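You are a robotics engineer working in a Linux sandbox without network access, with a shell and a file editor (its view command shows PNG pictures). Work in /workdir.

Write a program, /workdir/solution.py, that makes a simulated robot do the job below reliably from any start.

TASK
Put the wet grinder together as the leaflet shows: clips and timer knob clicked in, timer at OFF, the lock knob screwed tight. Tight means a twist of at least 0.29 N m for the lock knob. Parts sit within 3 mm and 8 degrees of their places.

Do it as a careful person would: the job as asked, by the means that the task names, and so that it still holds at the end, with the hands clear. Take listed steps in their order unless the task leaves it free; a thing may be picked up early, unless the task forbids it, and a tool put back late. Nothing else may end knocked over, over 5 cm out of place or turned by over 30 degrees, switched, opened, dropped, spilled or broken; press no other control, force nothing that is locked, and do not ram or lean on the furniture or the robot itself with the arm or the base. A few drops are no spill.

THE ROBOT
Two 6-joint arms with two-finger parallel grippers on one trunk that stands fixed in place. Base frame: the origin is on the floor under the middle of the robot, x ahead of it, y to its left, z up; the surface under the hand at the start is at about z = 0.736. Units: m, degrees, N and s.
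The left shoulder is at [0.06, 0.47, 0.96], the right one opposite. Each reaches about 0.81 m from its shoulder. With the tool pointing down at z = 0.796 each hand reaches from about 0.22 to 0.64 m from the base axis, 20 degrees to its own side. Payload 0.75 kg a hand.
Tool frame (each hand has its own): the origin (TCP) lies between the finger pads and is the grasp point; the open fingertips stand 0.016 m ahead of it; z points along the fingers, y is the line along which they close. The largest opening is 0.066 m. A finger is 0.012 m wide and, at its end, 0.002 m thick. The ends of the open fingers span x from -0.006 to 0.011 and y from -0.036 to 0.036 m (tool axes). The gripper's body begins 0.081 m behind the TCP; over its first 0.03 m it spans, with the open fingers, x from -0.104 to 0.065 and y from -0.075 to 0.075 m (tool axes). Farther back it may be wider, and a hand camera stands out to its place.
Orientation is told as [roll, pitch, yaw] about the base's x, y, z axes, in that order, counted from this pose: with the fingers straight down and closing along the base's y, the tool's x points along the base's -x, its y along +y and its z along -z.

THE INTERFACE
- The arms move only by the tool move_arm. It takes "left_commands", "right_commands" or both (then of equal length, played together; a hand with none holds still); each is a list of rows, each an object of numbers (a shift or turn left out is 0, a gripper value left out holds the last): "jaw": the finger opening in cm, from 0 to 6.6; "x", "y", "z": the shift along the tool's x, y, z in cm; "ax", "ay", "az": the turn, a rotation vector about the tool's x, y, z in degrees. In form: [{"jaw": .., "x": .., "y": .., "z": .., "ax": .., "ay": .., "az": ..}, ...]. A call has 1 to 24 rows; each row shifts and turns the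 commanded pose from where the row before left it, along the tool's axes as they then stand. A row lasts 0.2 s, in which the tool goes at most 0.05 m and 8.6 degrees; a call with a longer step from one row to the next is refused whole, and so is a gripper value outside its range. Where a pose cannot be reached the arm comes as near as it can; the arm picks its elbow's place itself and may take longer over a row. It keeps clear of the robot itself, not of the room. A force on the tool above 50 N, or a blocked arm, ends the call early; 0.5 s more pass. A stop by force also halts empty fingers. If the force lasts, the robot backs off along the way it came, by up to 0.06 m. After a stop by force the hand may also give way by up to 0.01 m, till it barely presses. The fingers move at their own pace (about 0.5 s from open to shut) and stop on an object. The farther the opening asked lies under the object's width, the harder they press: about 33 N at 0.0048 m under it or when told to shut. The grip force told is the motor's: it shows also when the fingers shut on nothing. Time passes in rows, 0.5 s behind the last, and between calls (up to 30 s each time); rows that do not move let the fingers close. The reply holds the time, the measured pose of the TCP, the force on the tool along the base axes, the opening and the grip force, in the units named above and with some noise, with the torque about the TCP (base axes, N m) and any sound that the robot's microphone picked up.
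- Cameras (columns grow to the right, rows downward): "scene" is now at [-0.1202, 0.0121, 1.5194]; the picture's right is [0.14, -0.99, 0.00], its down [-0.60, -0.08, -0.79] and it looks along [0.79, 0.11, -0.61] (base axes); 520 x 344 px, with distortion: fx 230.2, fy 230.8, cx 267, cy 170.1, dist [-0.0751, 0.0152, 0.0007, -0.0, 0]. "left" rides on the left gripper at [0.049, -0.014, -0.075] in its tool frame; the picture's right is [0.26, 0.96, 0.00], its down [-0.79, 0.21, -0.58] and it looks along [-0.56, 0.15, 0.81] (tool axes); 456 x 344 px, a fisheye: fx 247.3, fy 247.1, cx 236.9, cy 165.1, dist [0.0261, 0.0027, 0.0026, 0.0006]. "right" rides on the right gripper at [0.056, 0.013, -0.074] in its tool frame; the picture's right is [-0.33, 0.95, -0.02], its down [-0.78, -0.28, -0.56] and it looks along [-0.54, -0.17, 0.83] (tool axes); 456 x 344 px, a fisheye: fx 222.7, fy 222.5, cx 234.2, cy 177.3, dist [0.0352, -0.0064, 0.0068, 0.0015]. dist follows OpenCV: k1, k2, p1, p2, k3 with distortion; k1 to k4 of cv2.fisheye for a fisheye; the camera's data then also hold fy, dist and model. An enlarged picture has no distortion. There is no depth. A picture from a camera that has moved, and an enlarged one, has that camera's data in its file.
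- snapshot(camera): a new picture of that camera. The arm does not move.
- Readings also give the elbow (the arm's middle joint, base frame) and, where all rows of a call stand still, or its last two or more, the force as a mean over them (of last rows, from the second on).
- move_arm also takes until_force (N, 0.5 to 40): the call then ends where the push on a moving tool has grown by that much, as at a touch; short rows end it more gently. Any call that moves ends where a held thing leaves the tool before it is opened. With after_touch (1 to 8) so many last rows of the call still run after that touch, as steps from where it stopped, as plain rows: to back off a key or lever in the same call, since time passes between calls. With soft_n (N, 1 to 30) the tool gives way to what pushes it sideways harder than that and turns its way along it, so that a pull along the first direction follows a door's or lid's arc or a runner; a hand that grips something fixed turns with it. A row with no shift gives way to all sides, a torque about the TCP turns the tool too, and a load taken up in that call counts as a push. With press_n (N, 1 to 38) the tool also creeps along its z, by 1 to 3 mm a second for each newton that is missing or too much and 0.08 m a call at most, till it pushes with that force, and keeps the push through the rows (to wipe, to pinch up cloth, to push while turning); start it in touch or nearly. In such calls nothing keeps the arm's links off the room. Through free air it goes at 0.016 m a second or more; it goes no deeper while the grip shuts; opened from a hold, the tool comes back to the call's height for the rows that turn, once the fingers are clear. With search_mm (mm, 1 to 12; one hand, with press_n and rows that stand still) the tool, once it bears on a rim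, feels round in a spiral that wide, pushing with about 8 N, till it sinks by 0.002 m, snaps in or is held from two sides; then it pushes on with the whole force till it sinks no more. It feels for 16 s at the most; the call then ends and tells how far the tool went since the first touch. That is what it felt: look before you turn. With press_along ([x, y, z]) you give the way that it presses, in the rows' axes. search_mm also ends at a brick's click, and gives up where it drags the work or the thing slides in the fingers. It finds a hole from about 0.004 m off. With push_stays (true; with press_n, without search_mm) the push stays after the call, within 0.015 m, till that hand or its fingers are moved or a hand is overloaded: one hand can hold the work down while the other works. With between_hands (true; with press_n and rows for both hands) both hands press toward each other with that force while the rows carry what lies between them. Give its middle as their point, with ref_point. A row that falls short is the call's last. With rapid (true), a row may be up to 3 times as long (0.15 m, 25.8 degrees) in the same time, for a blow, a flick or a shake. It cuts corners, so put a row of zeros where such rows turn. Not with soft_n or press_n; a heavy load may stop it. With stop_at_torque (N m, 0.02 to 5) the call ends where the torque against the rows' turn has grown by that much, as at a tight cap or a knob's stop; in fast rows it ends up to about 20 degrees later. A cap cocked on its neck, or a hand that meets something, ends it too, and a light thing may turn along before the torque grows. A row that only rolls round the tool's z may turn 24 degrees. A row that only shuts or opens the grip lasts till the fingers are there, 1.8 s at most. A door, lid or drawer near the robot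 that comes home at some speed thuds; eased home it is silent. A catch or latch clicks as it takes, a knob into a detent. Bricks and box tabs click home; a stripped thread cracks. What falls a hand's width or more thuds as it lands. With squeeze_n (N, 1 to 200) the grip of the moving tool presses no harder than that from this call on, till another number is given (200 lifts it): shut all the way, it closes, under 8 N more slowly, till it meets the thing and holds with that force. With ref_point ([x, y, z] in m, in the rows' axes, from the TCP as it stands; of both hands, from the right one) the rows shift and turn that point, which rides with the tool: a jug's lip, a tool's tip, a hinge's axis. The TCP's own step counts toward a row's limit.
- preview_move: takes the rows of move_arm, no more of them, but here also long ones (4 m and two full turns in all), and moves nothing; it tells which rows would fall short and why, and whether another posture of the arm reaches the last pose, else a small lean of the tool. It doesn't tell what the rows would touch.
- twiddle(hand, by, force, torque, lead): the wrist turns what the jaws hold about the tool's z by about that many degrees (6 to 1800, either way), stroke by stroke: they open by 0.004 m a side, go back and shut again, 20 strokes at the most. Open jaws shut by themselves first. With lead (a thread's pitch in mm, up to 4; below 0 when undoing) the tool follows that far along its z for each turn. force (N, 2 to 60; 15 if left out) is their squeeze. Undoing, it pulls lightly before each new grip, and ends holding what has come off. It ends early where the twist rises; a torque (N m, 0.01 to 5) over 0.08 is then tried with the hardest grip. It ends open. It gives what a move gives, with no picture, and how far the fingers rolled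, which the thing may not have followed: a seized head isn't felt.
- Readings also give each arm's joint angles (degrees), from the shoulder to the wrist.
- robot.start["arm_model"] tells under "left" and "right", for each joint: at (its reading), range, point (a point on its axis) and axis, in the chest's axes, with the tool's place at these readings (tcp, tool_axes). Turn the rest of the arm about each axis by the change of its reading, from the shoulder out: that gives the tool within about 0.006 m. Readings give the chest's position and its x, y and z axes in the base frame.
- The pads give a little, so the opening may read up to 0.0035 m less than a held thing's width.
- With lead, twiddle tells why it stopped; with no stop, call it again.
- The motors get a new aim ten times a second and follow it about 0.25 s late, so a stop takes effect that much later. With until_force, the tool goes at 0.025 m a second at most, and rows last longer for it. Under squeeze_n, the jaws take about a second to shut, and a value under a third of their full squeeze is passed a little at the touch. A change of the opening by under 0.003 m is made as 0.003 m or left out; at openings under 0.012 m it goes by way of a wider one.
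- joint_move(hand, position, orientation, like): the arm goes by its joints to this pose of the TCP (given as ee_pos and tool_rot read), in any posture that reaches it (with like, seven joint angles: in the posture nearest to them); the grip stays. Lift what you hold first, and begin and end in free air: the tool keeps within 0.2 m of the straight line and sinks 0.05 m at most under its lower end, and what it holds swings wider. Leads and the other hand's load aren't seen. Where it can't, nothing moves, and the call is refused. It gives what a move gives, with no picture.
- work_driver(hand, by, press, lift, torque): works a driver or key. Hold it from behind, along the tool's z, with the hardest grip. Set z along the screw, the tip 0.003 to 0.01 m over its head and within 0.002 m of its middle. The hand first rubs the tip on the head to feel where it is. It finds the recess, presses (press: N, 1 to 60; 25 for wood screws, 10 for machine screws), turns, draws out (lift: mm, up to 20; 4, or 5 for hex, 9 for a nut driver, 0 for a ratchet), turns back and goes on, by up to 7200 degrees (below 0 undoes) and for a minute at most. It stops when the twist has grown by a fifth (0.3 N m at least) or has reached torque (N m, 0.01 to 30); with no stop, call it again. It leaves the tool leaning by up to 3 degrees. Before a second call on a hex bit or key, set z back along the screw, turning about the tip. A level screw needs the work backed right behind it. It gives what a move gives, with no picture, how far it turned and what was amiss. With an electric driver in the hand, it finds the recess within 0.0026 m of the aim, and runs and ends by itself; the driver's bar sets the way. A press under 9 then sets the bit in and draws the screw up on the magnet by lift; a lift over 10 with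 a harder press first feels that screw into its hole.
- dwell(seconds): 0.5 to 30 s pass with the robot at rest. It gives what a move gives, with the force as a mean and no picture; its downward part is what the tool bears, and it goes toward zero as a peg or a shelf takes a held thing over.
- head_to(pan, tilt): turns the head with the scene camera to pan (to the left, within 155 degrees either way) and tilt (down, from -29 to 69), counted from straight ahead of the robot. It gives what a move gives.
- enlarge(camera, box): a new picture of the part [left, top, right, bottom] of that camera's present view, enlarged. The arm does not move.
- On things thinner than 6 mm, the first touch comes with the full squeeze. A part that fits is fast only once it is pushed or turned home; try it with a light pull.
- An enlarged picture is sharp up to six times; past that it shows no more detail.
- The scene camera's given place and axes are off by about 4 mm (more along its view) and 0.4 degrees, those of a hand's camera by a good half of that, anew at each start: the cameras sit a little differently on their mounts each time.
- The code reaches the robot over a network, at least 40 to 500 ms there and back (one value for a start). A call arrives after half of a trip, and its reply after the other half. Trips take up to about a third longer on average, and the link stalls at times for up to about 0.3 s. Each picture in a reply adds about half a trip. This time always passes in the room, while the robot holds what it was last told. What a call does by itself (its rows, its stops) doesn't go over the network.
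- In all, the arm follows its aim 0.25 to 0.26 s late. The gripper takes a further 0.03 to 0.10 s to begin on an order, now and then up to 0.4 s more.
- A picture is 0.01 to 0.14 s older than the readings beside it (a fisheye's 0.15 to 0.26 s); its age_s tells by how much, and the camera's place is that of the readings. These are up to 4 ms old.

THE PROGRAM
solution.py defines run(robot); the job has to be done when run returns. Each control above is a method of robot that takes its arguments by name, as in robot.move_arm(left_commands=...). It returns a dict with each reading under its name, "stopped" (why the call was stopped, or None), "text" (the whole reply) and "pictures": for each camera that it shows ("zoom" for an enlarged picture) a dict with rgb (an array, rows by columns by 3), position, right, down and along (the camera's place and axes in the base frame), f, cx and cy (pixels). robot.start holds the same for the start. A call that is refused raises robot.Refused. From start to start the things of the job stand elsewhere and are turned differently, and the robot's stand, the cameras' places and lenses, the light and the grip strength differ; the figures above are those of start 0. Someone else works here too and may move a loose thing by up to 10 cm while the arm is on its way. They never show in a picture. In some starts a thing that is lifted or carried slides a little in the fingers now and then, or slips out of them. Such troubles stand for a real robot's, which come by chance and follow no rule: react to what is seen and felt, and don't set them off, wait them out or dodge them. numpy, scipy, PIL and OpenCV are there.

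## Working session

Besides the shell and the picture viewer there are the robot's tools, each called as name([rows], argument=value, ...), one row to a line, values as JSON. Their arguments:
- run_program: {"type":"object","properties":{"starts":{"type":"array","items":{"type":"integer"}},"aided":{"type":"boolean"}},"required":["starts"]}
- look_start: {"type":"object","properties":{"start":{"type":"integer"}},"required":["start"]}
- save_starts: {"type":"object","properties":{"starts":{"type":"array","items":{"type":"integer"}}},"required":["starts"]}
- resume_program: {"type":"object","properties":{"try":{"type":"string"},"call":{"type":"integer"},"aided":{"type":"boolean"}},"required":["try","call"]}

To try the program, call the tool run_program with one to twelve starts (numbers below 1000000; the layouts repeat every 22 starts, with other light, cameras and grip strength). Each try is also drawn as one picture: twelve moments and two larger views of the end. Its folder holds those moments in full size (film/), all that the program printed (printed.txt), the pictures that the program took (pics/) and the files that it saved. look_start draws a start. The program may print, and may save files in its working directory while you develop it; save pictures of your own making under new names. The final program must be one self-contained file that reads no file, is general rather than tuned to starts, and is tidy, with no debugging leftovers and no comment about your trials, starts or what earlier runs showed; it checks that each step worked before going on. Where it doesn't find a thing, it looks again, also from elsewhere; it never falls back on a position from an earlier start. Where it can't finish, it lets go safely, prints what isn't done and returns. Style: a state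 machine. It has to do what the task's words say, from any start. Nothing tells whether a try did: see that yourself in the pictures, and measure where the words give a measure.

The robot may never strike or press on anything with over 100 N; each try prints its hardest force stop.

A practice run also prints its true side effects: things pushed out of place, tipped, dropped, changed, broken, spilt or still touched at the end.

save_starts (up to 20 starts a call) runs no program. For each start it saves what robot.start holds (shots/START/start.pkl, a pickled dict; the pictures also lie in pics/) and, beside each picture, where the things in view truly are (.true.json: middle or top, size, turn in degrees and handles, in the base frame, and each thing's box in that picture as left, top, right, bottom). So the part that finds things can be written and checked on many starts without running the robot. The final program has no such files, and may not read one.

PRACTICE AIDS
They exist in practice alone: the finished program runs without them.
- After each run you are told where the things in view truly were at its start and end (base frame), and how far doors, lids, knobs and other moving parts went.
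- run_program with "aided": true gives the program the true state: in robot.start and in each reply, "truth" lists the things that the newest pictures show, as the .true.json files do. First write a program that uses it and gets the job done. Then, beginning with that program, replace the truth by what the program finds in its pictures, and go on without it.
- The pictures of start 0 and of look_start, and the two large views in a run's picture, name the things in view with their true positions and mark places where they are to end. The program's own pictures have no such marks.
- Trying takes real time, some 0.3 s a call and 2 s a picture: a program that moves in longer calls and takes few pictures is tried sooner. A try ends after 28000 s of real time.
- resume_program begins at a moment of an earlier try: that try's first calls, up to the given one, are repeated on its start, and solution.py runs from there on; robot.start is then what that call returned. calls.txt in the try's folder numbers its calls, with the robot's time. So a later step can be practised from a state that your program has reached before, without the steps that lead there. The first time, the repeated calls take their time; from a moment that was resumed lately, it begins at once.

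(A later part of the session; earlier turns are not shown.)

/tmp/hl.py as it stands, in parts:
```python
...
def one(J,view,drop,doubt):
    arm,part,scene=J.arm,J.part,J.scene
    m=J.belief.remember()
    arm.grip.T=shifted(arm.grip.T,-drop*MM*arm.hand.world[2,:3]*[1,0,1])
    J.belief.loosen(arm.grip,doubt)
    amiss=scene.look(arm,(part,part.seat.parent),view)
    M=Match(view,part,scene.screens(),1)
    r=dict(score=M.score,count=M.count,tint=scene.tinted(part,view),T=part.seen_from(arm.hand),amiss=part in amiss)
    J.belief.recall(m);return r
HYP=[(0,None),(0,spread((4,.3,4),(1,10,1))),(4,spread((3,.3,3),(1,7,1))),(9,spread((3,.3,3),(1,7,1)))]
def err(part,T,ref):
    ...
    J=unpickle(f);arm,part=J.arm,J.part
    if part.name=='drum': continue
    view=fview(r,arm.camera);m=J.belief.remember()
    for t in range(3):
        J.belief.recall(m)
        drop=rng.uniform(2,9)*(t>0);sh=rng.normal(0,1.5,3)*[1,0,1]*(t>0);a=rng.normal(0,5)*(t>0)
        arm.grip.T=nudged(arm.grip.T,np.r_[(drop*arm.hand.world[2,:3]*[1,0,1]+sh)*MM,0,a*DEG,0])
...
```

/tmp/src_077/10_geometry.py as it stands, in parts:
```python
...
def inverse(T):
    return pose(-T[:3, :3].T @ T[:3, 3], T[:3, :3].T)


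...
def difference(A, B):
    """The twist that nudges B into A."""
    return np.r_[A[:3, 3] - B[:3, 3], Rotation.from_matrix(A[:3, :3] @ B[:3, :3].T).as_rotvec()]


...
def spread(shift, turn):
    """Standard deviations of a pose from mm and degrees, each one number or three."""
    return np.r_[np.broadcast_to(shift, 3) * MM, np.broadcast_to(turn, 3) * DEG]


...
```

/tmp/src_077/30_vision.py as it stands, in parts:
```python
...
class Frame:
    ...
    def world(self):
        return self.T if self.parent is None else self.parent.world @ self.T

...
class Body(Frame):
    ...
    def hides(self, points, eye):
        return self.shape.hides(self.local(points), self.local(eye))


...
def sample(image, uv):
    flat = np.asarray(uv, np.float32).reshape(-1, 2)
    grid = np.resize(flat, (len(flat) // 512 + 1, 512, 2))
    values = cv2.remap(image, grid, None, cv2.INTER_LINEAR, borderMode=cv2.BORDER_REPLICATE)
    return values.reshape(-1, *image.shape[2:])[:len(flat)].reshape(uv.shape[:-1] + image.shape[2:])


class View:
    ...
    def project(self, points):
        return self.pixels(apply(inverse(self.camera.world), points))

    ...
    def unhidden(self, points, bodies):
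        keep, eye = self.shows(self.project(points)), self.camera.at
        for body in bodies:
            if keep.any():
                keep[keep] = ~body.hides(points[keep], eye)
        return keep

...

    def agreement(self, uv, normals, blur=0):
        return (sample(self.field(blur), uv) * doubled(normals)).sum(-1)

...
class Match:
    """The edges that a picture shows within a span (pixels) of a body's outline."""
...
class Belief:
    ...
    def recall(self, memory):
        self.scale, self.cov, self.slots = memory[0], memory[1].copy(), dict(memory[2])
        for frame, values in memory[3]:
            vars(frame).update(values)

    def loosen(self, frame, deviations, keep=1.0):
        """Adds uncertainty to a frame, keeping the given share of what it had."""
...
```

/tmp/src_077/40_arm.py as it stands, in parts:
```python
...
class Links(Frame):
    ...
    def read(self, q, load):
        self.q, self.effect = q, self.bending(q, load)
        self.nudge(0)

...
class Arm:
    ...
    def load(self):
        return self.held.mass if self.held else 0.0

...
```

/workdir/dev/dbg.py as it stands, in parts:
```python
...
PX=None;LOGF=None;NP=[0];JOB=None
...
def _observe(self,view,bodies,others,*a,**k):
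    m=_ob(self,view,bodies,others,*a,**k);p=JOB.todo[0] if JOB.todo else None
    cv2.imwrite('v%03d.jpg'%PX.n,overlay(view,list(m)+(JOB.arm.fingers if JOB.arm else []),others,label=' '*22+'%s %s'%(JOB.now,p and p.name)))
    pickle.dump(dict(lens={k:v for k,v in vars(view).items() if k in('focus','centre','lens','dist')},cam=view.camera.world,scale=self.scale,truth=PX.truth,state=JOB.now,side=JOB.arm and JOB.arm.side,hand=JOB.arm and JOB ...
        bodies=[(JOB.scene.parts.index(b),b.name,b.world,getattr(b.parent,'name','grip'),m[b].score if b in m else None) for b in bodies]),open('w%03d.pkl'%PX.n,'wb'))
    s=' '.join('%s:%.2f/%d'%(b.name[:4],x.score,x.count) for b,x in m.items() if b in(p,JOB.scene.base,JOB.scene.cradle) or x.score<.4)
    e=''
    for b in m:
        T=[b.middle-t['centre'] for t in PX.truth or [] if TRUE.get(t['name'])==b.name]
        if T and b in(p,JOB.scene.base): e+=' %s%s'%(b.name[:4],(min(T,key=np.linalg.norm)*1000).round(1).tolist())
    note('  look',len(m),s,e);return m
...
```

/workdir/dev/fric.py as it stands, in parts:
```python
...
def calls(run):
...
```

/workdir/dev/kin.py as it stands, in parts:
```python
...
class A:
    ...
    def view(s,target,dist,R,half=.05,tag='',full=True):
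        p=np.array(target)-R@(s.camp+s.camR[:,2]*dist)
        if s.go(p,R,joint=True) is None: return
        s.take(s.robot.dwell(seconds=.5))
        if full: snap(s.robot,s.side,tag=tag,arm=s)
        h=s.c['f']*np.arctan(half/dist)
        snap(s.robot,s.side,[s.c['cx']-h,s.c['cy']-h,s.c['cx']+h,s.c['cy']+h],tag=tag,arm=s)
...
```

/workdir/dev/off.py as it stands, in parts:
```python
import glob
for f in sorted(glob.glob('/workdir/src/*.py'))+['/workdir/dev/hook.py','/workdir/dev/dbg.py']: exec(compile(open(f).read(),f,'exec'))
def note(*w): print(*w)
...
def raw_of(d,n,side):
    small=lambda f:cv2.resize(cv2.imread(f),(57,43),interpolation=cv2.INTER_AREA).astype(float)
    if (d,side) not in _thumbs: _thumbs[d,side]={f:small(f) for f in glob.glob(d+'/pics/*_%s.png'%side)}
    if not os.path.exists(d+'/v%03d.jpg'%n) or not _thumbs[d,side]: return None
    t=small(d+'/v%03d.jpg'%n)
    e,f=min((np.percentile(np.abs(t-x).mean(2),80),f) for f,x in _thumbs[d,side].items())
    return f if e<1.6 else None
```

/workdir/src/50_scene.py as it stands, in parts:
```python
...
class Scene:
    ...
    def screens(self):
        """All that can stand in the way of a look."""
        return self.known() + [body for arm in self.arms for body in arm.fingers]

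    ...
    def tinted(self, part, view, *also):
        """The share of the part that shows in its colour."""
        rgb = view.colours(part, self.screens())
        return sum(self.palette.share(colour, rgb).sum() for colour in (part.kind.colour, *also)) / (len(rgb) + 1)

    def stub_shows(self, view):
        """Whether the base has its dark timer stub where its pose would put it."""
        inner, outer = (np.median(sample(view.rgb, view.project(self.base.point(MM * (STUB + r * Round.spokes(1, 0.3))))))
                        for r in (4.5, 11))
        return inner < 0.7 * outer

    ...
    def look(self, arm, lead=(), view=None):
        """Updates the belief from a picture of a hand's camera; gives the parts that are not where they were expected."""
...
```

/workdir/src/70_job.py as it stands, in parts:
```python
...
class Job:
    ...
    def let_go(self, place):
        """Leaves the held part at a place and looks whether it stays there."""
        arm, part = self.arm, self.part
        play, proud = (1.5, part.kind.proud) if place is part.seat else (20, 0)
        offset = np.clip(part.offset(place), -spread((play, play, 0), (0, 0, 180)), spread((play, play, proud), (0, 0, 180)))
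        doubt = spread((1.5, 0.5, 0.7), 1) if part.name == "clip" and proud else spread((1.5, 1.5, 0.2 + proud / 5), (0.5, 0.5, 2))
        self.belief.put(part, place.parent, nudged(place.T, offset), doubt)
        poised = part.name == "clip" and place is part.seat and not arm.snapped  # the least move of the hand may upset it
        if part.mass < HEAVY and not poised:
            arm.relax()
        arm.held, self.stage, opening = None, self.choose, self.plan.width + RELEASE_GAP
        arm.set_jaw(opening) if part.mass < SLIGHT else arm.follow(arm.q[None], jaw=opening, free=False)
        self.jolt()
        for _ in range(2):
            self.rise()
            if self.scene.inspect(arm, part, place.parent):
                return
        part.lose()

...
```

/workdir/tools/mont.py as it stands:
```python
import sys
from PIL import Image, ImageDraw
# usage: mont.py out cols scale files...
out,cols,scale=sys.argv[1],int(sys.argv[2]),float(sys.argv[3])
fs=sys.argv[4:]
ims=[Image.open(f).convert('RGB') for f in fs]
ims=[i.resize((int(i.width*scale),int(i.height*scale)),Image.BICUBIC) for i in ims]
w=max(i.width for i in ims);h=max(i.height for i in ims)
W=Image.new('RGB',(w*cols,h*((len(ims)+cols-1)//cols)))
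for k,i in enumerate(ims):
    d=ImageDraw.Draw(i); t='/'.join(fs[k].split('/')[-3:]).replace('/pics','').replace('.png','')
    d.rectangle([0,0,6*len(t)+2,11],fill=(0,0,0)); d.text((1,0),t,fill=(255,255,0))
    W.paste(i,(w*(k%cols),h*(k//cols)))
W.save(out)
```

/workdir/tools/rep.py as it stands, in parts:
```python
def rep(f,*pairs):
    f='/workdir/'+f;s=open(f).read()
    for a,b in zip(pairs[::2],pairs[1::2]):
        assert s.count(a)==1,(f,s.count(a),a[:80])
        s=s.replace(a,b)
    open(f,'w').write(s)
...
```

```bash
cd /workdir && cat /tmp/bash_jobs.1000/b1390db3bf61/stderr | tail -5; cat > /tmp/hl2.py <<'EOF'
import pickle,numpy as np,collections
res=pickle.load(open('/tmp/hl0.pkl','rb'))+pickle.load(open('/tmp/hl1.pkl','rb'))
bad=lambda r:'139' in r[0] and r[1]=='timer knob' and int(r[0].split('ck_')[1][:3])<600
for r in res:
    if bad(r) and r[2]==0: print(r[0],[(round(float(x['score']),2),x['count'],round(float(x['tint']),2),round(float(x['err']),1)) for x in r[4]])
res=[r for r in res if not bad(r)]
def old(R): return R[1] if R[0]['amiss'] else R[0]
def mk(use,h,stop):
    def f(R):
        out=[]
        for i in use:
            out.append((R[i]['score']-h*(i>0),i))
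            if out[-1][0]>stop: break
        return R[max(out)[1]]
    return f
P={'old':old,'01':mk((0,1),.06,9),'023':mk((0,2,3),.06,9),'013':mk((0,1,3),.06,9),'0123':mk((0,1,2,3),.06,9),'0123s.66':mk((0,1,2,3),.06,.66),'0123h.03':mk((0,1,2,3),.03,.66),'0123h.1':mk((0,1,2,3),.1,.66)}
print(' '*12,list(P))
for name in dict.fromkeys(r[1] for r in res):
    a=[r for r in res if r[1]==name]
    print(name.ljust(11),len(a)//3,'%.1fs'%np.mean([r[5] for r in a]),['%d/%d'%(sum(p(r[4])['err']>1.5 for r in a if r[2]==0),sum(p(r[4])['err']>2.5 for r in a if r[2]>0)) for p in P.values()])
EOF
python /tmp/hl2.py
```

```text
079_start139/ck_519_align_timer.pkl [(0.49, 157, 0.52, 0.0), (0.59, 165, 0.75, 10.1), (0.59, 165, 0.76, 10.1), (0.64, 164, 0.81, 10.7)]
079_start139/ck_561_align_timer.pkl [(0.51, 100, 0.54, 0.0), (0.52, 100, 0.54, 0.3), (0.51, 100, 0.56, 0.3), (0.58, 152, 0.89, 13.7)]
079_start139/ck_538_align_timer.pkl [(0.51, 157, 0.52, 0.0), (0.59, 164, 0.73, 8.4), (0.59, 164, 0.73, 8.5), (0.59, 164, 0.76, 8.9)]
079_start139/ck_580_align_timer.pkl [(0.51, 103, 0.47, 0.0), (0.51, 103, 0.56, 0.1), (0.5, 103, 0.47, 0.4), (0.54, 121, 0.86, 13.5)]
             ['old', '01', '023', '013', '0123', '0123s.66', '0123h.03', '0123h.1']
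coupling    31 1.3s ['0/21', '0/2', '0/1', '0/1', '0/1', '0/1', '0/1', '0/1']
collar      26 1.1s ['0/32', '0/8', '1/5', '1/5', '1/5', '0/11', '0/11', '0/13']
clip        50 2.1s ['0/86', '3/49', '15/44', '16/50', '16/47', '5/46', '7/41', '2/47']
wiper       21 2.4s ['0/21', '0/5', '1/4', '1/4', '1/4', '0/5', '1/5', '0/7']
lock knob   13 2.7s ['0/14', '2/5', '2/6', '2/5', '2/5', '2/5', '2/5', '1/5']
timer knob  23 1.0s ['0/31', '1/13', '6/15', '5/15', '6/15', '3/17', '4/14', '0/20']
sleeve      12 2.5s ['0/12', '0/4', '2/2', '2/2', '2/2', '2/2', '3/0', '1/4']
cradle      4 2.3s ['0/3', '0/2', '0/2', '0/2', '0/2', '0/2', '0/2', '0/2']
stone       25 2.5s ['0/8', '0/0', '0/0', '0/0', '0/0', '0/0', '0/0', '0/0']
washer      8 2.8s ['0/9', '1/1', '1/2', '1/2', '1/2', '0/4', '0/4', '0/4']
cover       22 2.1s ['0/16', '0/2', '0/2', '0/2', '0/2', '0/2', '0/1', '0/2']
```

```bash
cd /workdir && cat > /tmp/slides.py <<'EOF'
import glob,os,re,pickle,numpy as np
for d in sorted(glob.glob('/workdir/runs/0[4-9]*_start*')):
    if not os.path.exists(d+'/log.txt'): continue
    last=None;out=[]
    for l in open(d+'/log.txt'):
        w=l.split()
        if len(w)<4: continue
        if w[2]=='==':
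            part=w[4]
            if w[3]=='pick': last=np.zeros(6)
            if w[3] in('insert','start_thread'): last=None
        if w[2]=='look': n=w[0];sc=[x for x in w if x.startswith(part[:4])]
        if w[2]=='align' and last is not None:
            try: g=np.array(eval(re.findall(r'\[[^\]]*\]',l)[1]))
            except Exception: continue
            c=g-last;last=g
            if (np.hypot(c[0],c[2])>3.2 or abs(c[4])>6.5) and part!='stone':
                h=pickle.load(open(d+'/w%03d.pkl'%int(n),'rb')).get('hand')
                out.append('%s %s g%s %s'%(w[0],sc[:1],(-h[2,[0,2]]).round(1).tolist() if h is not None else '',c[[0,2,4]].round(1).tolist()))
    if out: print(os.path.basename(d),'; '.join(out))
EOF
python /tmp/slides.py
```

```text
040_start11 352 ['lock:0.65/218'] g[0.5, 0.9] [2.1, 4.1, -2.0]
040_start2 73 ['coup:0.79/170'] g[0.6, 0.8] [0.1, -0.3, -19.9]
040_start6 89 ['drum:0.70/391'] g[0.3, 0.9] [1.1, 3.7, 0.7]
042_start0 597 ['cove:0.53/346'] g[0.7, 0.7] [4.0, 1.5, 0.1]
042_start1 654 ['wash:0.80/113'] g[0.4, 0.9] [0.1, 2.7, 8.2]
042_start11 91 ['drum:0.47/314'] g[0.5, 0.9] [-0.2, 2.2, 7.1]
042_start4 411 ['slee:0.29/101'] g[0.7, 0.7] [-4.9, 9.4, -0.9]
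042_start7 277 ['clip:0.66/138'] g[-0.5, 0.9] [1.3, -3.2, -0.5]
043_start10 91 ['drum:0.90/186'] g[-0.6, 0.8] [-1.4, 3.6, 0.3]; 371 ['lock:0.48/188'] g[-0.1, 1.0] [-2.8, 3.8, 0.2]
043_start11 765 ['cove:0.64/416'] g[0.5, 0.9] [-1.5, -3.1, 0.8]
043_start7 87 ['drum:0.90/162'] g[-0.6, 0.8] [-3.5, 4.9, -0.4]
048_start27 104 ['drum:0.67/205'] g[0.3, 1.0] [2.2, 3.0, 0.9]
056_start13 98 ['drum:0.47/301'] g[0.4, 0.9] [-1.6, -0.5, 7.1]; 354 ['lock:0.57/193'] g[0.2, 1.0] [2.4, 3.5, 1.5]
056_start14 330 ['wipe:0.70/188'] g[0.6, 0.8] [-1.9, -1.3, -19.0]
060_start46 85 ['drum:0.85/136'] g[-0.6, 0.8] [-1.7, 3.6, 2.5]
060_start52 83 ['drum:0.68/374'] g[0.2, 1.0] [1.4, 3.4, 0.7]
060_start59 533 ['cove:0.65/386'] g[0.6, 0.8] [1.4, -3.0, 0.7]
070_start73 452 ['wipe:0.43/167'] g[-0.2, 1.0] [0.7, -1.1, 18.7]; 476 ['wipe:0.30/179'] g[-0.1, 1.0] [2.9, -1.1, 21.0]
071_start76 82 ['drum:0.92/128'] g[-0.6, 0.8] [-1.5, 2.9, -5.0]
073_start82 574 ['cove:0.57/391'] g[0.6, 0.8] [3.1, 3.6, 0.4]
074_start98 447 ['lock:0.54/188'] g[-0.1, 1.0] [-0.0, -0.1, -6.9]
077_start116 87 ['drum:0.85/408'] g[0.4, 0.9] [0.5, 3.9, 0.3]
077_start120 368 ['lock:0.60/186'] g[-0.2, 1.0] [-0.4, 0.2, -6.8]
078_start125 168 ['crad:0.30/1160'] g[-0.8, 0.6] [1.2, -1.2, 14.5]; 171 ['crad:0.66/1165'] g[-0.6, 0.8] [3.0, 3.2, -1.0]
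079_start130 415 ['wipe:0.72/250'] g[0.5, 0.9] [2.7, 2.8, 6.9]
079_start131 130 ['crad:0.75/1294'] g[0.2, 1.0] [1.0, 3.2, 0.4]; 291 ['clip:0.79/125'] g[-0.3, 0.9] [-1.1, 0.6, -8.0]
079_start132 62 ['coup:0.81/163'] g[0.6, 0.8] [1.9, 2.9, 4.0]
079_start136 399 ['lock:0.58/207'] g[0.4, 0.9] [2.2, 3.7, -0.2]
```

```bash
cd /workdir && python tools/mont.py /tmp/m.jpg 3 1.0 runs/079_start131/v287.jpg runs/079_start131/v290.jpg runs/079_start131/v298.jpg runs/079_start131/v288.jpg runs/079_start131/v291.jpg runs/079_start131/v299.jpg
```

```text
(no output)
```

View /tmp/m.jpg

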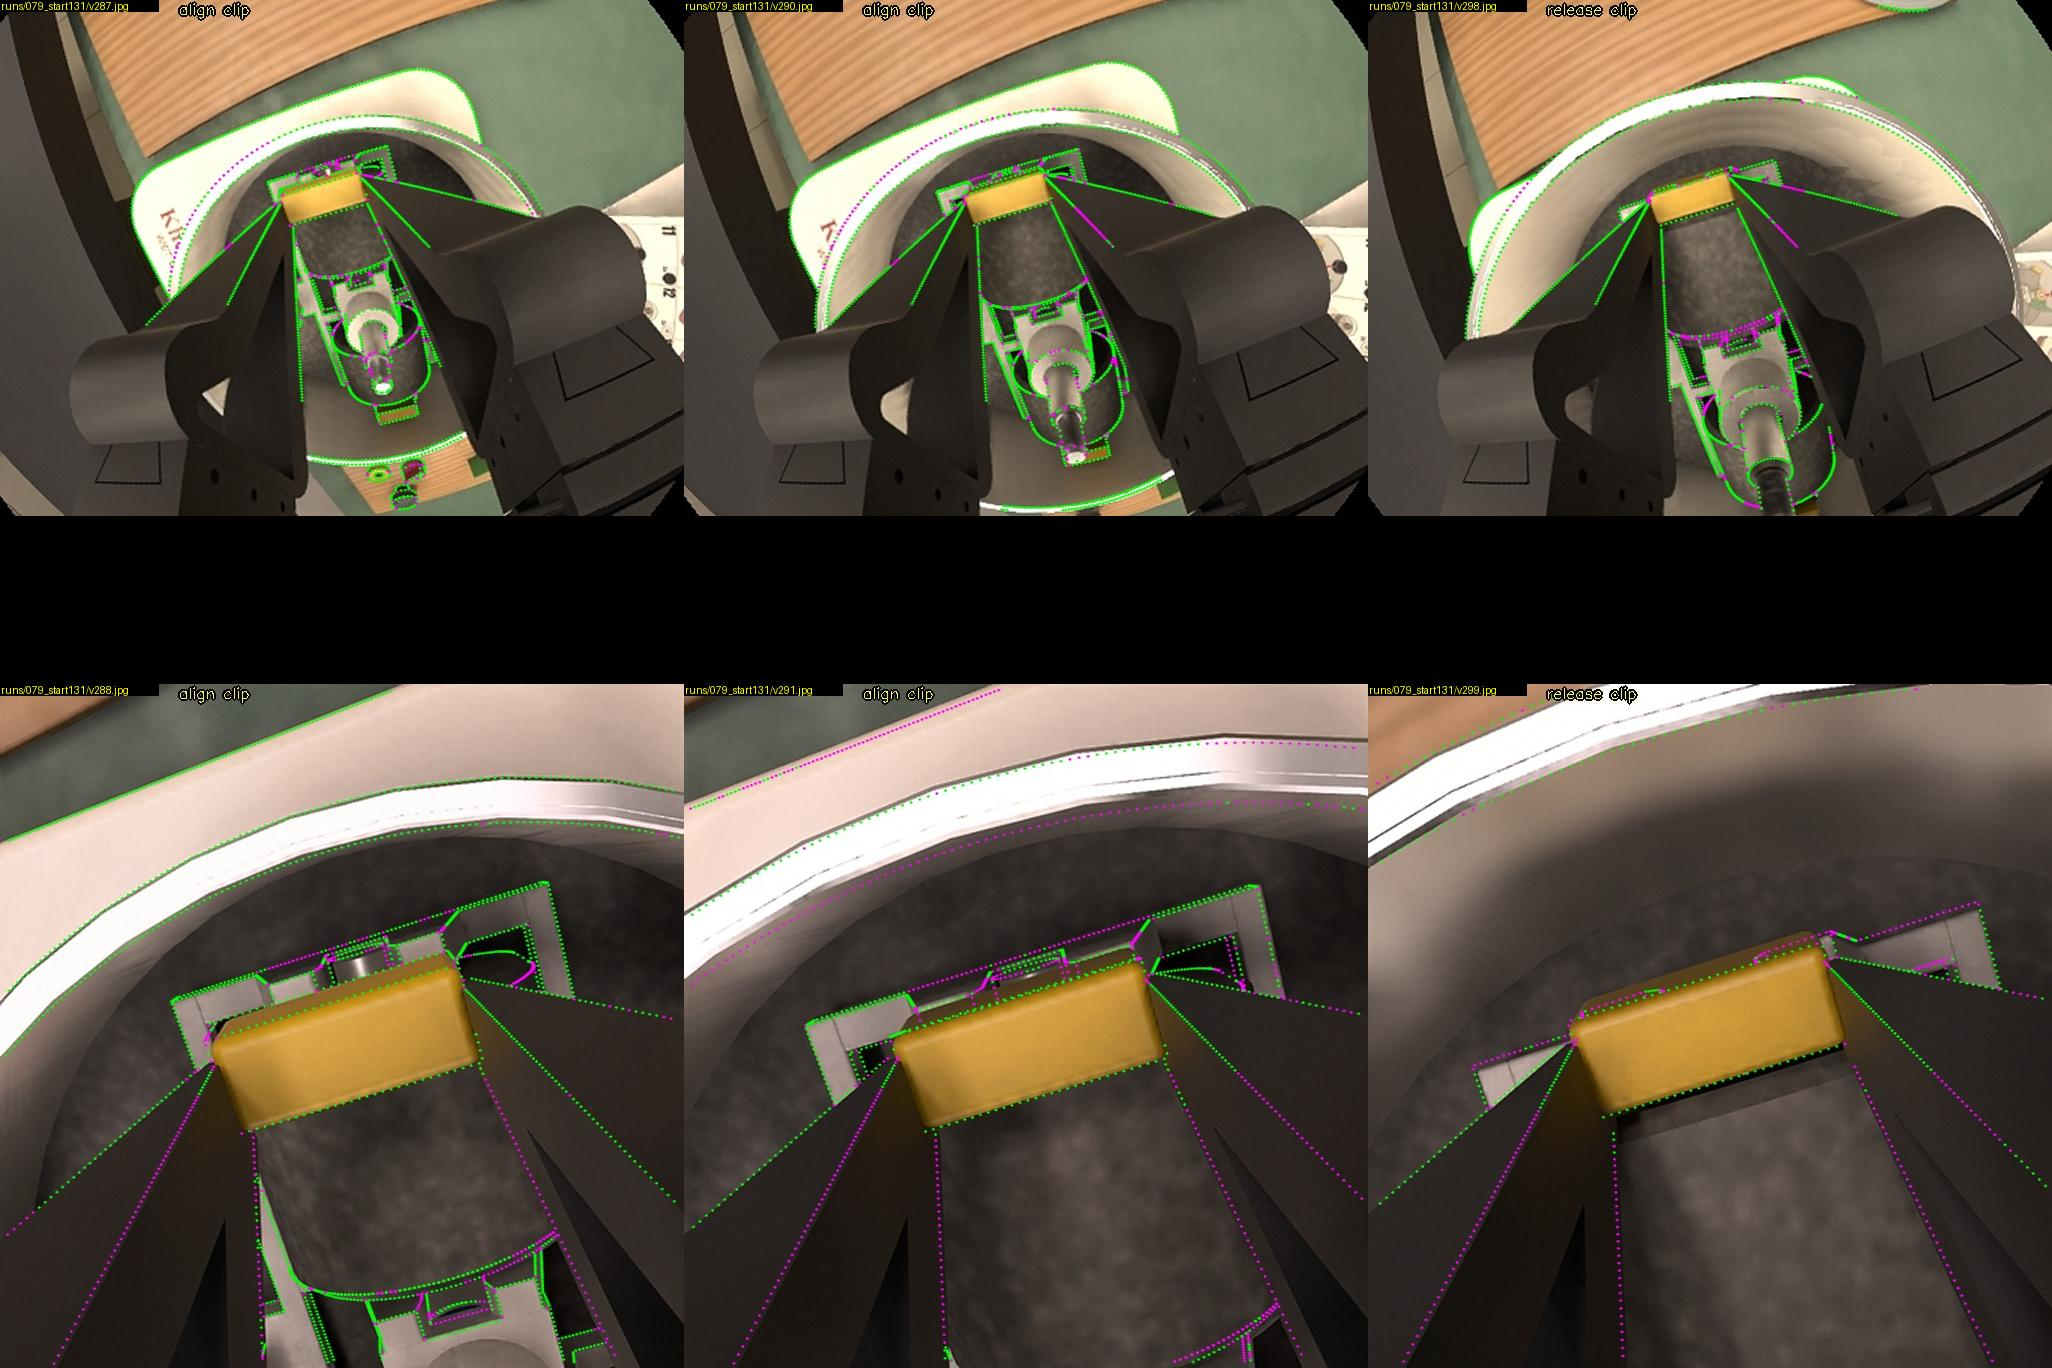

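```bash
cd /workdir && python - <<'EOF'
import re
s=open('dev/dbg.py').read()
s=s.replace("    pickle.dump(dict(lens=","    if JOB.arm and JOB.arm.held: cv2.imwrite('r%03d.png'%PX.n,view.raw[...,::-1])\n    pickle.dump(dict(lens=")
open('dev/dbg.py','w').write(s)
EOF
cat > /tmp/idx2.py <<'EOF'
exec(open('/workdir/dev/off.py').read())
import collections
out=[];c=collections.Counter()
for d in sorted(glob.glob('/workdir/runs/07[1-9]*_start*')):
    if not os.path.exists(d+'/calls.pkl'): continue
    C={x[0]:x for x in pickle.load(open(d+'/calls.pkl','rb'))}
    cks=sorted(int(os.path.basename(f).split('_')[1]) for f in glob.glob(d+'/ck_*.pkl'))
    for f in sorted(glob.glob(d+'/ck_*_align_clip.pkl')):
        n=int(os.path.basename(f).split('_')[1]);e=min(k for k in cks if k>n);seq=[]
        for k in range(n+1,e+1):
            if C[k][1]=='snapshot' and k+1 in C and C[k+1][1]=='enlarge' and C[k+1][2]['camera']!='scene':
                a,b=raw_of(d,k,C[k][2]['camera']),raw_of(d,k+1,'zoom');c[bool(a),bool(b)]+=1
                if a or b: seq.append(('look',a,b))
            elif C[k][1] in('move_arm','joint_move'): seq.append(('move',C[k][3]))
        if any(s[0]=='look' for s in seq): out.append((f,seq))
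pickle.dump(out,open('/tmp/clipidx.pkl','wb'));print(c,len(out));print([[s for s in o[1] if s[0]=='look'] for o in out if '131/ck_286' in o[0]])
EOF
time python /tmp/idx2.py; sed -n 1,70p src/30_vision.py; grep -n -A28 '^class Shape' src/10_geometry.py | cut -d- -f2- | head -80
```

```text
Counter({(True, True): 84, (True, False): 59, (False, False): 21, (False, True): 4}) 76
[[('look', '/workdir/runs/079_start131/pics/328_right.png', None), ('look', '/workdir/runs/079_start131/pics/331_right.png', None), ('look', '/workdir/runs/079_start131/pics/334_right.png', '/workdir/runs/079_start131/pics/335_zoom.png')]]


# ---------------------------------------------------------------- frames, pictures and the belief about them

class Frame:
    """A pose in its parent frame, or in the world if it has none."""
    size = 6

    def __init__(self, T=None, parent=None):
        self.T = np.eye(4) if T is None else T
        self.parent = parent

    @property
    def world(self):
        return self.T if self.parent is None else self.parent.world @ self.T

    @property
    def at(self):
        return self.world[:3, 3]

    def chain(self):
        return [self] + (self.parent.chain() if self.parent else [])

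    def seen_from(self, other):
        return inverse(other.world) @ self.world

    def basis(self):
        """The twists that the frame's unknowns give it."""
        return np.eye(6)

    def nudge(self, change):
        self.T = nudged(self.T, change)


class Body(Frame):
    name = ""

    def __init__(self, shape, T=None, parent=None):
        super().__init__(T, parent)
        self.shape, self.scale = shape, 1.0

    def point(self, local):
        return apply(self.world, np.asarray(local) * self.scale)

    def local(self, points):
        return apply(inverse(self.world), points) / self.scale

    def sized(self, T):
        """Poses from the catalogue, at this body's size."""
        T = np.array(T)
        T[..., :3, 3] *= self.scale
        return T

    @property
    def middle(self):
        return self.point(self.shape.middle)

    def distance(self, points, limit):
        """Signed distances of points from the body, up to a limit."""
        local = self.local(points)
        near = (np.abs(local - self.shape.middle) < self.shape.half + limit).all(-1)
        distance = np.full(near.shape, limit)
        if near.any():
            distance[near] = np.minimum(self.shape.distance(local[near]) * self.scale, limit)
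        return distance

    def hides(self, points, eye):
        return self.shape.hides(self.local(points), self.local(eye))


217:class Shape:
    """A union of solids with the edges that a camera can see on it."""
    SPACING = 0.8 * MM

    def __init__(self, *solids):
        self.solids = solids
        corners = np.vstack([s.corners for s in solids])
        self.middle = (corners.min(0) + corners.max(0)) / 2
        self.half = corners.max(0) - self.middle
        self.reach = np.linalg.norm(corners - self.middle, axis=1).max()
        self.top = corners[:, 2].max()
        self.lines = self.outer_edges()
        self.clouds = {}

    def outer_edges(self):
        rows = np.vstack([np.zeros((0, 12))] + [s.edges() for s in self.solids if s.drawn])
        a = (np.arange(24) + 0.5) * np.pi / 12
        u, v = rows[:, None, 6:9], np.cross(rows[:, 3:6], rows[:, 6:9])[:, None]
        around = rows[:, None, :3] + 0.1 * MM * (u * np.cos(a)[:, None] + v * np.sin(a)[:, None])
        inside = np.stack([s.distance(around) < 0 for s in self.solids])
        alone = inside.any(2).sum(0) <= 1
        return rows[alone | (inside.any(0).mean(1) < 0.45)]

    def distance(self, points):
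        return np.min([s.distance(points) for s in self.solids], axis=0)

    def hides(self, points, eye):
        hidden = np.zeros(len(points), bool)
        near = np.linalg.norm(np.cross(unit(points - eye), self.middle - eye), axis=1) < self.reach
real	0m43.157s
user	0m39.302s
sys	0m2.499s
```

```bash
cd /workdir && cp -r src /tmp/src_079 && PYTHONPATH=tools python - <<'EOF'
from rep import rep
rep('src/50_scene.py','''    def stub_shows(self, view):''','''    def overlap(self, part, view, others):
        """How well a part's silhouette and the patch of its colour cover each other."""
        eye = view.camera.at
        behind = 2 * (part.middle + 1.3 * part.shape.reach * SQUARE @ view.camera.world[:3, :3].T) - eye
        behind = behind[view.unhidden(behind, others)]
        share, inside = self.palette.share(part.kind.colour, sample(view.rgb, view.project(behind))), part.hides(behind, eye)
        return share[inside].sum() / (np.maximum(share, inside).sum() + 1)

    def stub_shows(self, view):''',
'''CUBE = ''','''SQUARE = np.mgrid[-1:1:60j, -1:1:60j, 0:1].reshape(3, -1).T
CUBE = ''')
s=open('/tmp/hl.py').read()
s=s.replace("tint=scene.tinted(part,view),","tint=scene.tinted(part,view),iou=scene.overlap(part,view,arm.fingers),")
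s=s.replace("HYP=[(0,None),(0,spread((4,.3,4),(1,10,1))),(4,spread((3,.3,3),(1,7,1))),(9,spread((3,.3,3),(1,7,1)))]","HYP=[(0,None),(4.5,spread((1.5,.2,1.5),(1,4,1))),(9,spread((1.5,.2,1.5),(1,4,1))),(0,spread((5,.3,5),(4,15,4)))]")
s=s.replace("range(3)","range(2)").replace("uniform(2,9)","uniform(3,10)").replace("normal(0,1.5,3)","normal(0,.7,3)").replace("normal(0,5)","normal(0,4)").replace("if part.name=='drum'","if part.name=='drum' or part.name in('stone','coupling') and rng.random()<.5")
open('/tmp/hl.py','w').write(s)
EOF
export OMP_NUM_THREADS=1 OPENBLAS_NUM_THREADS=1; time (python /tmp/hl.py 0 & python /tmp/hl.py 1; wait); echo done
```

```text
done
real	6m57.757s
user	13m10.996s
sys	0m21.014s
```

```bash
cd /workdir && cat > /tmp/hl2.py <<'EOF'
import pickle,numpy as np,collections
res=pickle.load(open('/tmp/hl0.pkl','rb'))+pickle.load(open('/tmp/hl1.pkl','rb'))
bad=lambda r:'139' in r[0] and r[1]=='timer knob' and int(r[0].split('ck_')[1][:3])<600
sh=lambda r:print(r[0][1:3],r[0][9:20],r[1][:4],round(r[3],1),' | '.join('%.2f %.2f %.1f'%(x['score'],x['iou'],x['err']) for x in r[4]))
for r in res:
    if bad(r) and r[2]==0: sh(r)
res=[r for r in res if not bad(r)]
def old(R): return R[3] if R[0]['amiss'] else R[0]
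def mk(use,h,w,stop=9):
    def f(R):
        out=[]
        for i in use:
            out.append((R[i]['score']+w*R[i]['iou']-h*(i>0),i))
            if out[-1][0]>stop: break
        return R[max(out)[1]]
    return f
P={'old':old,'h.06':mk((0,1,2,3),.06,0),'h.1w1':mk((0,1,2,3),.1,1),'h.15w1':mk((0,1,2,3),.15,1),'h.1w.5':mk((0,1,2,3),.1,.5),'h.2w2':mk((0,1,2,3),.2,2),'012':mk((0,1,2),.1,1),'s':mk((0,1,2,3),.1,1,1.45)}
print(' '*12,list(P))
for name in dict.fromkeys(r[1] for r in res):
    a=[r for r in res if r[1]==name]
    print(name.ljust(11),len(a)//2,np.percentile([r[4][0]['iou'] for r in a if r[2]==0],[10,50,90]).round(2),['%d/%d'%(sum(p(r[4])['err']>1.5 for r in a if r[2]==0),sum(p(r[4])['err']>2.5 for r in a if r[2]>0)) for p in P.values()])
p=P['h.1w1']
for r in res:
    if r[2]==0 and p(r[4])['err']>1.5: sh(r)
print()
for r in res:
    if r[2]>0 and p(r[4])['err']>2.5 and r[1] in('timer knob','wiper','collar'): sh(r)
EOF
python /tmp/hl2.py
```

```text
79 139/ck_519_ time 0.0 0.49 0.47 0.0 | 0.58 0.92 10.1 | 0.64 0.93 10.7 | 0.60 0.93 10.2
79 139/ck_561_ time 0.0 0.51 0.29 0.0 | 0.48 0.29 0.9 | 0.58 0.94 13.7 | 0.51 0.29 0.3
79 139/ck_538_ time 0.0 0.51 0.50 0.0 | 0.52 0.49 0.7 | 0.61 0.93 8.9 | 0.59 0.93 8.9
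79 139/ck_580_ time 0.0 0.51 0.30 0.0 | 0.48 0.30 0.8 | 0.54 0.92 13.4 | 0.52 0.30 0.5
             ['old', 'h.06', 'h.1w1', 'h.15w1', 'h.1w.5', 'h.2w2', '012', 's']
coupling    17 [0.63 0.86 0.92] ['0/7', '0/0', '0/0', '0/0', '0/0', '0/0', '0/0', '0/0']
collar      26 [0.9  0.95 0.97] ['0/19', '1/0', '0/5', '0/8', '0/5', '0/8', '0/5', '0/10']
clip        50 [0.01 0.1  0.77] ['0/49', '27/19', '11/22', '2/27', '9/23', '0/32', '11/23', '9/21']
wiper       21 [0.51 0.91 0.97] ['0/12', '0/2', '0/2', '0/3', '0/2', '0/3', '0/2', '0/4']
lock knob   13 [0.38 0.47 0.72] ['0/10', '2/4', '2/5', '1/6', '2/6', '0/6', '1/5', '2/5']
timer knob  23 [0.34 0.55 0.92] ['0/20', '5/9', '0/10', '0/14', '0/11', '0/15', '0/9', '0/10']
sleeve      12 [0.33 0.35 0.39] ['0/7', '3/0', '0/0', '0/1', '0/0', '0/4', '0/0', '0/0']
cradle      4 [0.22 0.29 0.37] ['0/2', '1/1', '1/1', '0/1', '1/1', '0/1', '0/1', '1/1']
stone       12 [0.29 0.39 0.44] ['0/1', '1/0', '0/0', '0/0', '0/0', '0/1', '0/1', '0/0']
washer      8 [0.64 0.8  0.89] ['0/6', '2/1', '2/1', '0/2', '2/1', '0/2', '2/1', '1/1']
cover       22 [0.39 0.59 0.68] ['0/7', '0/1', '0/1', '0/2', '0/1', '0/2', '0/1', '0/1']
76 112/ck_342_ wash 0.0 0.76 0.86 0.0 | 0.81 0.89 2.2 | 0.84 0.91 4.1 | 0.82 0.89 2.5
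77 120/ck_246_ clip 0.0 0.59 0.11 0.0 | 0.75 0.07 6.5 | 0.73 0.07 9.4 | 0.60 0.11 0.7
77 120/ck_353_ wash 0.0 0.72 0.65 0.0 | 0.79 0.68 1.9 | 0.80 0.70 4.1 | 0.74 0.66 1.2
78 122/ck_239_ clip 0.0 0.69 0.11 0.0 | 0.75 0.11 3.2 | 0.79 0.11 7.4 | 0.70 0.11 1.0
79 130/ck_320_ clip 0.0 0.68 0.77 0.0 | 0.76 0.79 2.9 | 0.76 0.79 5.6 | 0.74 0.78 1.8
79 131/ck_205_ clip 0.0 0.69 0.81 0.0 | 0.76 0.86 5.0 | 0.77 0.85 9.3 | 0.39 0.49 12.7
79 139/ck_222_ clip 0.0 0.70 0.04 0.0 | 0.69 0.04 2.9 | 0.85 0.04 6.2 | 0.69 0.05 2.6
79 142/ck_201_ clip 0.0 0.73 0.25 0.0 | 0.77 0.26 3.7 | 0.82 0.28 7.7 | 0.69 0.25 4.2
79 142/ck_422_ lock 0.0 0.43 0.38 0.0 | 0.59 0.38 5.3 | 0.61 0.38 6.9 | 0.62 0.38 6.1
77 116/ck_200_ clip 0.0 0.64 0.01 0.0 | 0.68 0.01 3.3 | 0.79 0.01 9.2 | 0.66 0.01 2.5
77 116/ck_278_ clip 0.0 0.76 0.00 0.0 | 0.86 0.00 3.7 | 0.88 0.00 6.8 | 0.83 0.00 2.0
78 121/ck_291_ clip 0.0 0.74 0.02 0.0 | 0.78 0.03 3.2 | 0.87 0.03 8.4 | 0.75 0.03 1.0
78 125/ck_167_ crad 0.0 0.30 0.21 0.0 | 0.28 0.20 3.6 | -0.00 0.15 17.3 | 0.43 0.22 4.2
79 131/ck_286_ clip 0.0 0.74 0.80 0.0 | 0.83 0.84 4.7 | 0.74 0.83 8.3 | 0.67 0.83 7.8
79 142/ck_430_ lock 0.0 0.40 0.36 0.0 | 0.44 0.33 5.4 | 0.44 0.33 7.8 | 0.50 0.35 3.5
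79 150/ck_279_ clip 0.0 0.60 0.05 0.0 | 0.67 0.05 5.1 | 0.82 0.03 8.5 | 0.56 0.05 3.0

76 108/ck_610_ time 6.2 0.69 0.31 4.5 | 0.68 0.33 1.0 | 0.62 0.34 2.1 | 0.64 0.34 0.5
76 111/ck_598_ time 9.2 0.49 0.56 6.6 | 0.68 0.65 1.5 | 0.77 0.64 3.8 | 0.75 0.64 4.4
76 113/ck_662_ time 8.6 0.56 0.80 4.0 | 0.61 0.82 1.8 | 0.61 0.83 1.0 | 0.62 0.83 1.2
77 118/ck_110_ coll 9.6 0.76 0.89 5.0 | 0.80 0.89 2.0 | 0.84 0.87 0.0 | 0.82 0.88 1.0
77 120/ck_306_ wipe 7.2 0.70 0.84 2.7 | 0.75 0.86 0.9 | 0.76 0.87 0.6 | 0.76 0.86 0.7
78 125/ck_114_ coll 5.9 0.78 0.89 3.4 | 0.82 0.90 0.8 | 0.85 0.88 2.3 | 0.83 0.91 0.9
78 129/ck_109_ coll 4.7 0.70 0.89 2.5 | 0.74 0.92 0.1 | 0.77 0.92 2.3 | 0.74 0.92 0.3
79 139/ck_658_ time 8.8 0.30 0.56 6.0 | 0.61 0.60 1.6 | 0.65 0.61 0.3 | 0.71 0.62 3.4
76 112/ck_106_ coll 9.3 0.62 0.94 3.2 | 0.67 0.94 1.3 | 0.70 0.93 0.9 | 0.67 0.94 1.5
76 112/ck_513_ time 8.6 0.64 0.35 5.5 | 0.62 0.36 2.0 | 0.61 0.36 0.5 | 0.62 0.36 0.4
77 117/ck_267_ wipe 4.4 0.62 0.13 3.8 | 0.58 0.13 0.3 | 0.62 0.14 3.6 | 0.63 0.14 3.6
77 120/ck_522_ time 9.5 0.67 0.31 7.0 | 0.73 0.32 2.0 | 0.74 0.32 1.1 | 0.73 0.33 1.0
78 121/ck_575_ time 6.5 0.67 0.37 2.5 | 0.77 0.38 0.4 | 0.80 0.37 2.9 | 0.75 0.38 0.4
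78 123/ck_532_ time 5.7 0.64 0.65 3.3 | 0.66 0.66 0.9 | 0.76 0.65 4.1 | 0.75 0.65 4.1
78 125/ck_662_ time 7.9 0.60 0.90 3.4 | 0.64 0.93 0.6 | 0.63 0.92 1.0 | 0.65 0.93 0.4
78 128/ck_499_ time 5.7 0.67 0.38 4.6 | 0.71 0.40 0.9 | 0.69 0.39 1.5 | 0.61 0.39 0.6
79 136/ck_113_ coll 4.6 0.69 0.95 2.5 | 0.72 0.95 1.2 | 0.78 0.95 1.1 | 0.74 0.96 0.1
```

```bash
cd /workdir && PYTHONPATH=tools python - <<'EOF'
from rep import rep
rep('src/50_scene.py','''    def overlap(self, part, view, others):
        """How well a part's silhouette and the patch of its colour cover each other."""
        eye = view.camera.at
        behind = 2 * (part.middle + 1.3 * part.shape.reach * SQUARE @ view.camera.world[:3, :3].T) - eye
        behind = behind[view.unhidden(behind, others)]
        share, inside = self.palette.share(part.kind.colour, sample(view.rgb, view.project(behind))), part.hides(behind, eye)
        return share[inside].sum() / (np.maximum(share, inside).sum() + 1)

''','','''SQUARE = np.mgrid[-1:1:60j, -1:1:60j, 0:1].reshape(3, -1).T
''','')
rep('src/30_vision.py','''    def agreement(self, uv, normals, blur=0):''','''    def purity(self, part, others):
        """How cleanly a part's silhouette parts the hues within it from those around it."""
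        square = np.mgrid[-1.3:1.3:60j, -1.3:1.3:60j, 0:1].reshape(3, -1).T @ self.camera.world[:3, :3].T
        behind = 2 * (part.middle + part.shape.reach * square) - self.camera.at
        behind = behind[self.unhidden(behind, others)]
        inside = part.hides(behind, self.camera.at)
        cells = np.round(np.log(sample(self.rgb, self.project(behind)) + 5) @ [[5, 0, 0], [-5, -4, 1], [0, 4, 0]]) @ [1, 50, 2500]
        _, cells, counts = np.unique(cells, return_inverse=True, return_counts=True)
        share = (np.bincount(cells, inside) / counts)[cells]
        return share[inside].sum() / (np.maximum(share, inside).sum() + 1)

    def agreement(self, uv, normals, blur=0):''')
s=open('/tmp/hl.py').read()
s=s.replace("""    J.belief.loosen(arm.grip,doubt)
    amiss=scene.look(arm,(part,part.seat.parent),view)
    M=Match(view,part,scene.screens(),1)
""","""    r=next(IT);st=arm.grip.T;arm.grip.T=r['T']@inverse(part.T);r['moved']=difference(arm.grip.T,st)/spread(1,1);r['pur']=view.purity(part,arm.fingers);J.belief.recall(m);return r
""").replace("res=[]\n","res=[];IT=iter([x for r in pickle.load(open('/tmp/hl%d.pkl'%k,'rb')) for x in r[4]])\n")
open('/tmp/hl_b.py','w').write(s)
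EOF
export OMP_NUM_THREADS=1 OPENBLAS_NUM_THREADS=1; cp /tmp/hl0.pkl /tmp/hl0.bak; cp /tmp/hl1.pkl /tmp/hl1.bak; time (python /tmp/hl_b.py 0 & python /tmp/hl_b.py 1; wait)
cat > /tmp/hl2.py <<'EOF'
import pickle,numpy as np,collections
res=pickle.load(open('/tmp/hl0.pkl','rb'))+pickle.load(open('/tmp/hl1.pkl','rb'))
bad=lambda r:'139' in r[0] and r[1]=='timer knob' and int(r[0].split('ck_')[1][:3])<600
mv=lambda x:np.linalg.norm(x['moved'][:3])
sh=lambda r:print(r[0][1:3],r[0][9:20],r[1][:4],round(r[3],1),' | '.join('%.2f %.2f m%.1f e%.1f'%(x['score'],x['pur'],mv(x),x['err']) for x in r[4]))
for r in res:
    if bad(r) and r[2]==0: sh(r)
res=[r for r in res if not bad(r)]
def old(R): return R[3] if R[0]['amiss'] else R[0]
def mk(use,h,w,k,h3=.15,stop=9):
    def f(R):
        out=[]
        for i in use:
            out.append((R[i]['score']+w*R[i]['pur']-(h*(i>0)+k*mv(R[i])**2 if i<3 else h3),i))
            if out[-1][0]>stop: break
        return R[max(out)[1]]
    return f
A=(0,1,2,3)
P={'old':old,'a':mk(A,.1,1,0),'b':mk(A,.1,1,.015),'c':mk(A,.1,1,.03,.2),'d':mk(A,.15,1,.03,.25),'e':mk(A,.2,2,.03,.3),'f':mk(A,.15,1,.05,.3),'g':mk(A,.15,1,.03,.25,1.45)}
print(' '*12,list(P))
for name in dict.fromkeys(r[1] for r in res):
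    a=[r for r in res if r[1]==name]
    print(name.ljust(11),len(a)//2,np.percentile([r[4][0]['pur'] for r in a if r[2]==0],[10,50,90]).round(2),['%d/%d/%d'%(sum(p(r[4])['err']>1.5 for r in a if r[2]==0),*[sum(p(r[4])['err']>e for r in a if r[2]>0) for e in (2.5,5)]) for p in P.values()])
p=P['d']
for r in res:
    if r[2]==0 and p(r[4])['err']>1.5: sh(r)
EOF
python /tmp/hl2.py
```

```text
79 139/ck_519_ time 0.0 0.49 0.61 m3.1 e0.0 | 0.58 0.92 m2.7 e10.1 | 0.64 0.92 m1.4 e10.7 | 0.60 0.92 m7.5 e10.2
79 139/ck_561_ time 0.0 0.51 0.34 m0.8 e0.0 | 0.48 0.35 m4.2 e0.9 | 0.58 0.92 m4.2 e13.7 | 0.51 0.34 m1.0 e0.3
79 139/ck_538_ time 0.0 0.51 0.50 m1.9 e0.0 | 0.52 0.50 m2.4 e0.7 | 0.61 0.93 m1.5 e8.9 | 0.59 0.93 m10.3 e8.9
79 139/ck_580_ time 0.0 0.51 0.34 m0.5 e0.0 | 0.48 0.34 m3.3 e0.8 | 0.54 0.89 m4.9 e13.4 | 0.52 0.34 m0.6 e0.5
             ['old', 'a', 'b', 'c', 'd', 'e', 'f', 'g']
coupling    17 [0.64 0.91 0.93] ['0/7/5', '0/0/0', '0/0/0', '0/0/0', '0/0/0', '0/0/0', '0/0/0', '0/0/0']
collar      26 [0.89 0.93 0.96] ['0/19/9', '0/1/0', '0/0/0', '0/0/0', '0/0/0', '0/0/0', '0/0/0', '0/0/0']
clip        50 [0.5  0.84 0.93] ['0/49/37', '3/22/5', '4/21/5', '3/21/5', '3/24/8', '0/28/12', '3/22/6', '1/23/9']
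wiper       21 [0.75 0.94 0.95] ['0/12/6', '0/2/0', '1/1/0', '1/1/0', '1/2/1', '1/2/1', '1/2/1', '1/2/1']
lock knob   13 [0.31 0.55 0.67] ['0/10/5', '1/4/0', '2/2/1', '2/2/1', '2/2/1', '2/2/1', '2/2/1', '2/2/1']
timer knob  23 [0.46 0.72 0.91] ['0/20/12', '0/6/1', '0/4/0', '1/1/0', '0/2/0', '0/4/2', '0/3/0', '0/2/0']
sleeve      12 [0.34 0.43 0.57] ['0/7/2', '1/0/0', '0/0/0', '0/0/0', '0/0/0', '0/0/0', '0/0/0', '0/0/0']
cradle      4 [0.18 0.22 0.24] ['0/2/2', '1/1/1', '1/1/1', '1/1/1', '1/1/1', '1/1/1', '1/1/1', '1/1/1']
stone       12 [0.24 0.39 0.5 ] ['0/1/0', '0/0/0', '0/0/0', '0/0/0', '0/0/0', '0/0/0', '0/0/0', '0/0/0']
washer      8 [0.82 0.89 0.94] ['0/6/4', '2/0/0', '0/1/0', '0/0/0', '0/0/0', '0/0/0', '0/0/0', '0/1/0']
cover       22 [0.5  0.54 0.61] ['0/7/2', '0/2/1', '0/1/0', '0/1/0', '0/1/0', '0/2/1', '0/1/0', '0/1/0']
79 130/ck_414_ wipe 0.0 0.71 0.93 m3.9 e0.0 | 0.76 0.97 m0.9 e1.8 | 0.76 0.97 m3.0 e3.0 | 0.76 0.97 m5.5 e1.9
79 131/ck_205_ clip 0.0 0.69 0.89 m1.7 e0.0 | 0.76 0.88 m0.9 e5.0 | 0.77 0.90 m0.4 e9.3 | 0.39 0.49 m7.5 e12.7
79 142/ck_422_ lock 0.0 0.43 0.48 m2.2 e0.0 | 0.59 0.50 m2.8 e5.3 | 0.61 0.51 m3.2 e6.9 | 0.62 0.51 m7.2 e6.1
77 116/ck_200_ clip 0.0 0.64 0.87 m0.9 e0.0 | 0.68 0.85 m1.8 e3.3 | 0.79 0.89 m0.6 e9.2 | 0.66 0.89 m3.1 e2.5
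78 125/ck_167_ crad 0.0 0.30 0.16 m1.8 e0.0 | 0.28 0.15 m2.6 e3.6 | -0.00 0.13 m0.0 e17.3 | 0.43 0.23 m4.0 e4.2
79 142/ck_430_ lock 0.0 0.40 0.31 m2.8 e0.0 | 0.44 0.29 m2.3 e5.4 | 0.44 0.30 m4.5 e7.8 | 0.50 0.30 m4.7 e3.5
79 150/ck_279_ clip 0.0 0.60 0.47 m0.9 e0.0 | 0.67 0.52 m0.9 e5.1 | 0.82 0.42 m1.1 e8.5 | 0.56 0.43 m2.7 e3.0
real	0m8.963s
user	0m15.873s
sys	0m1.160s
```

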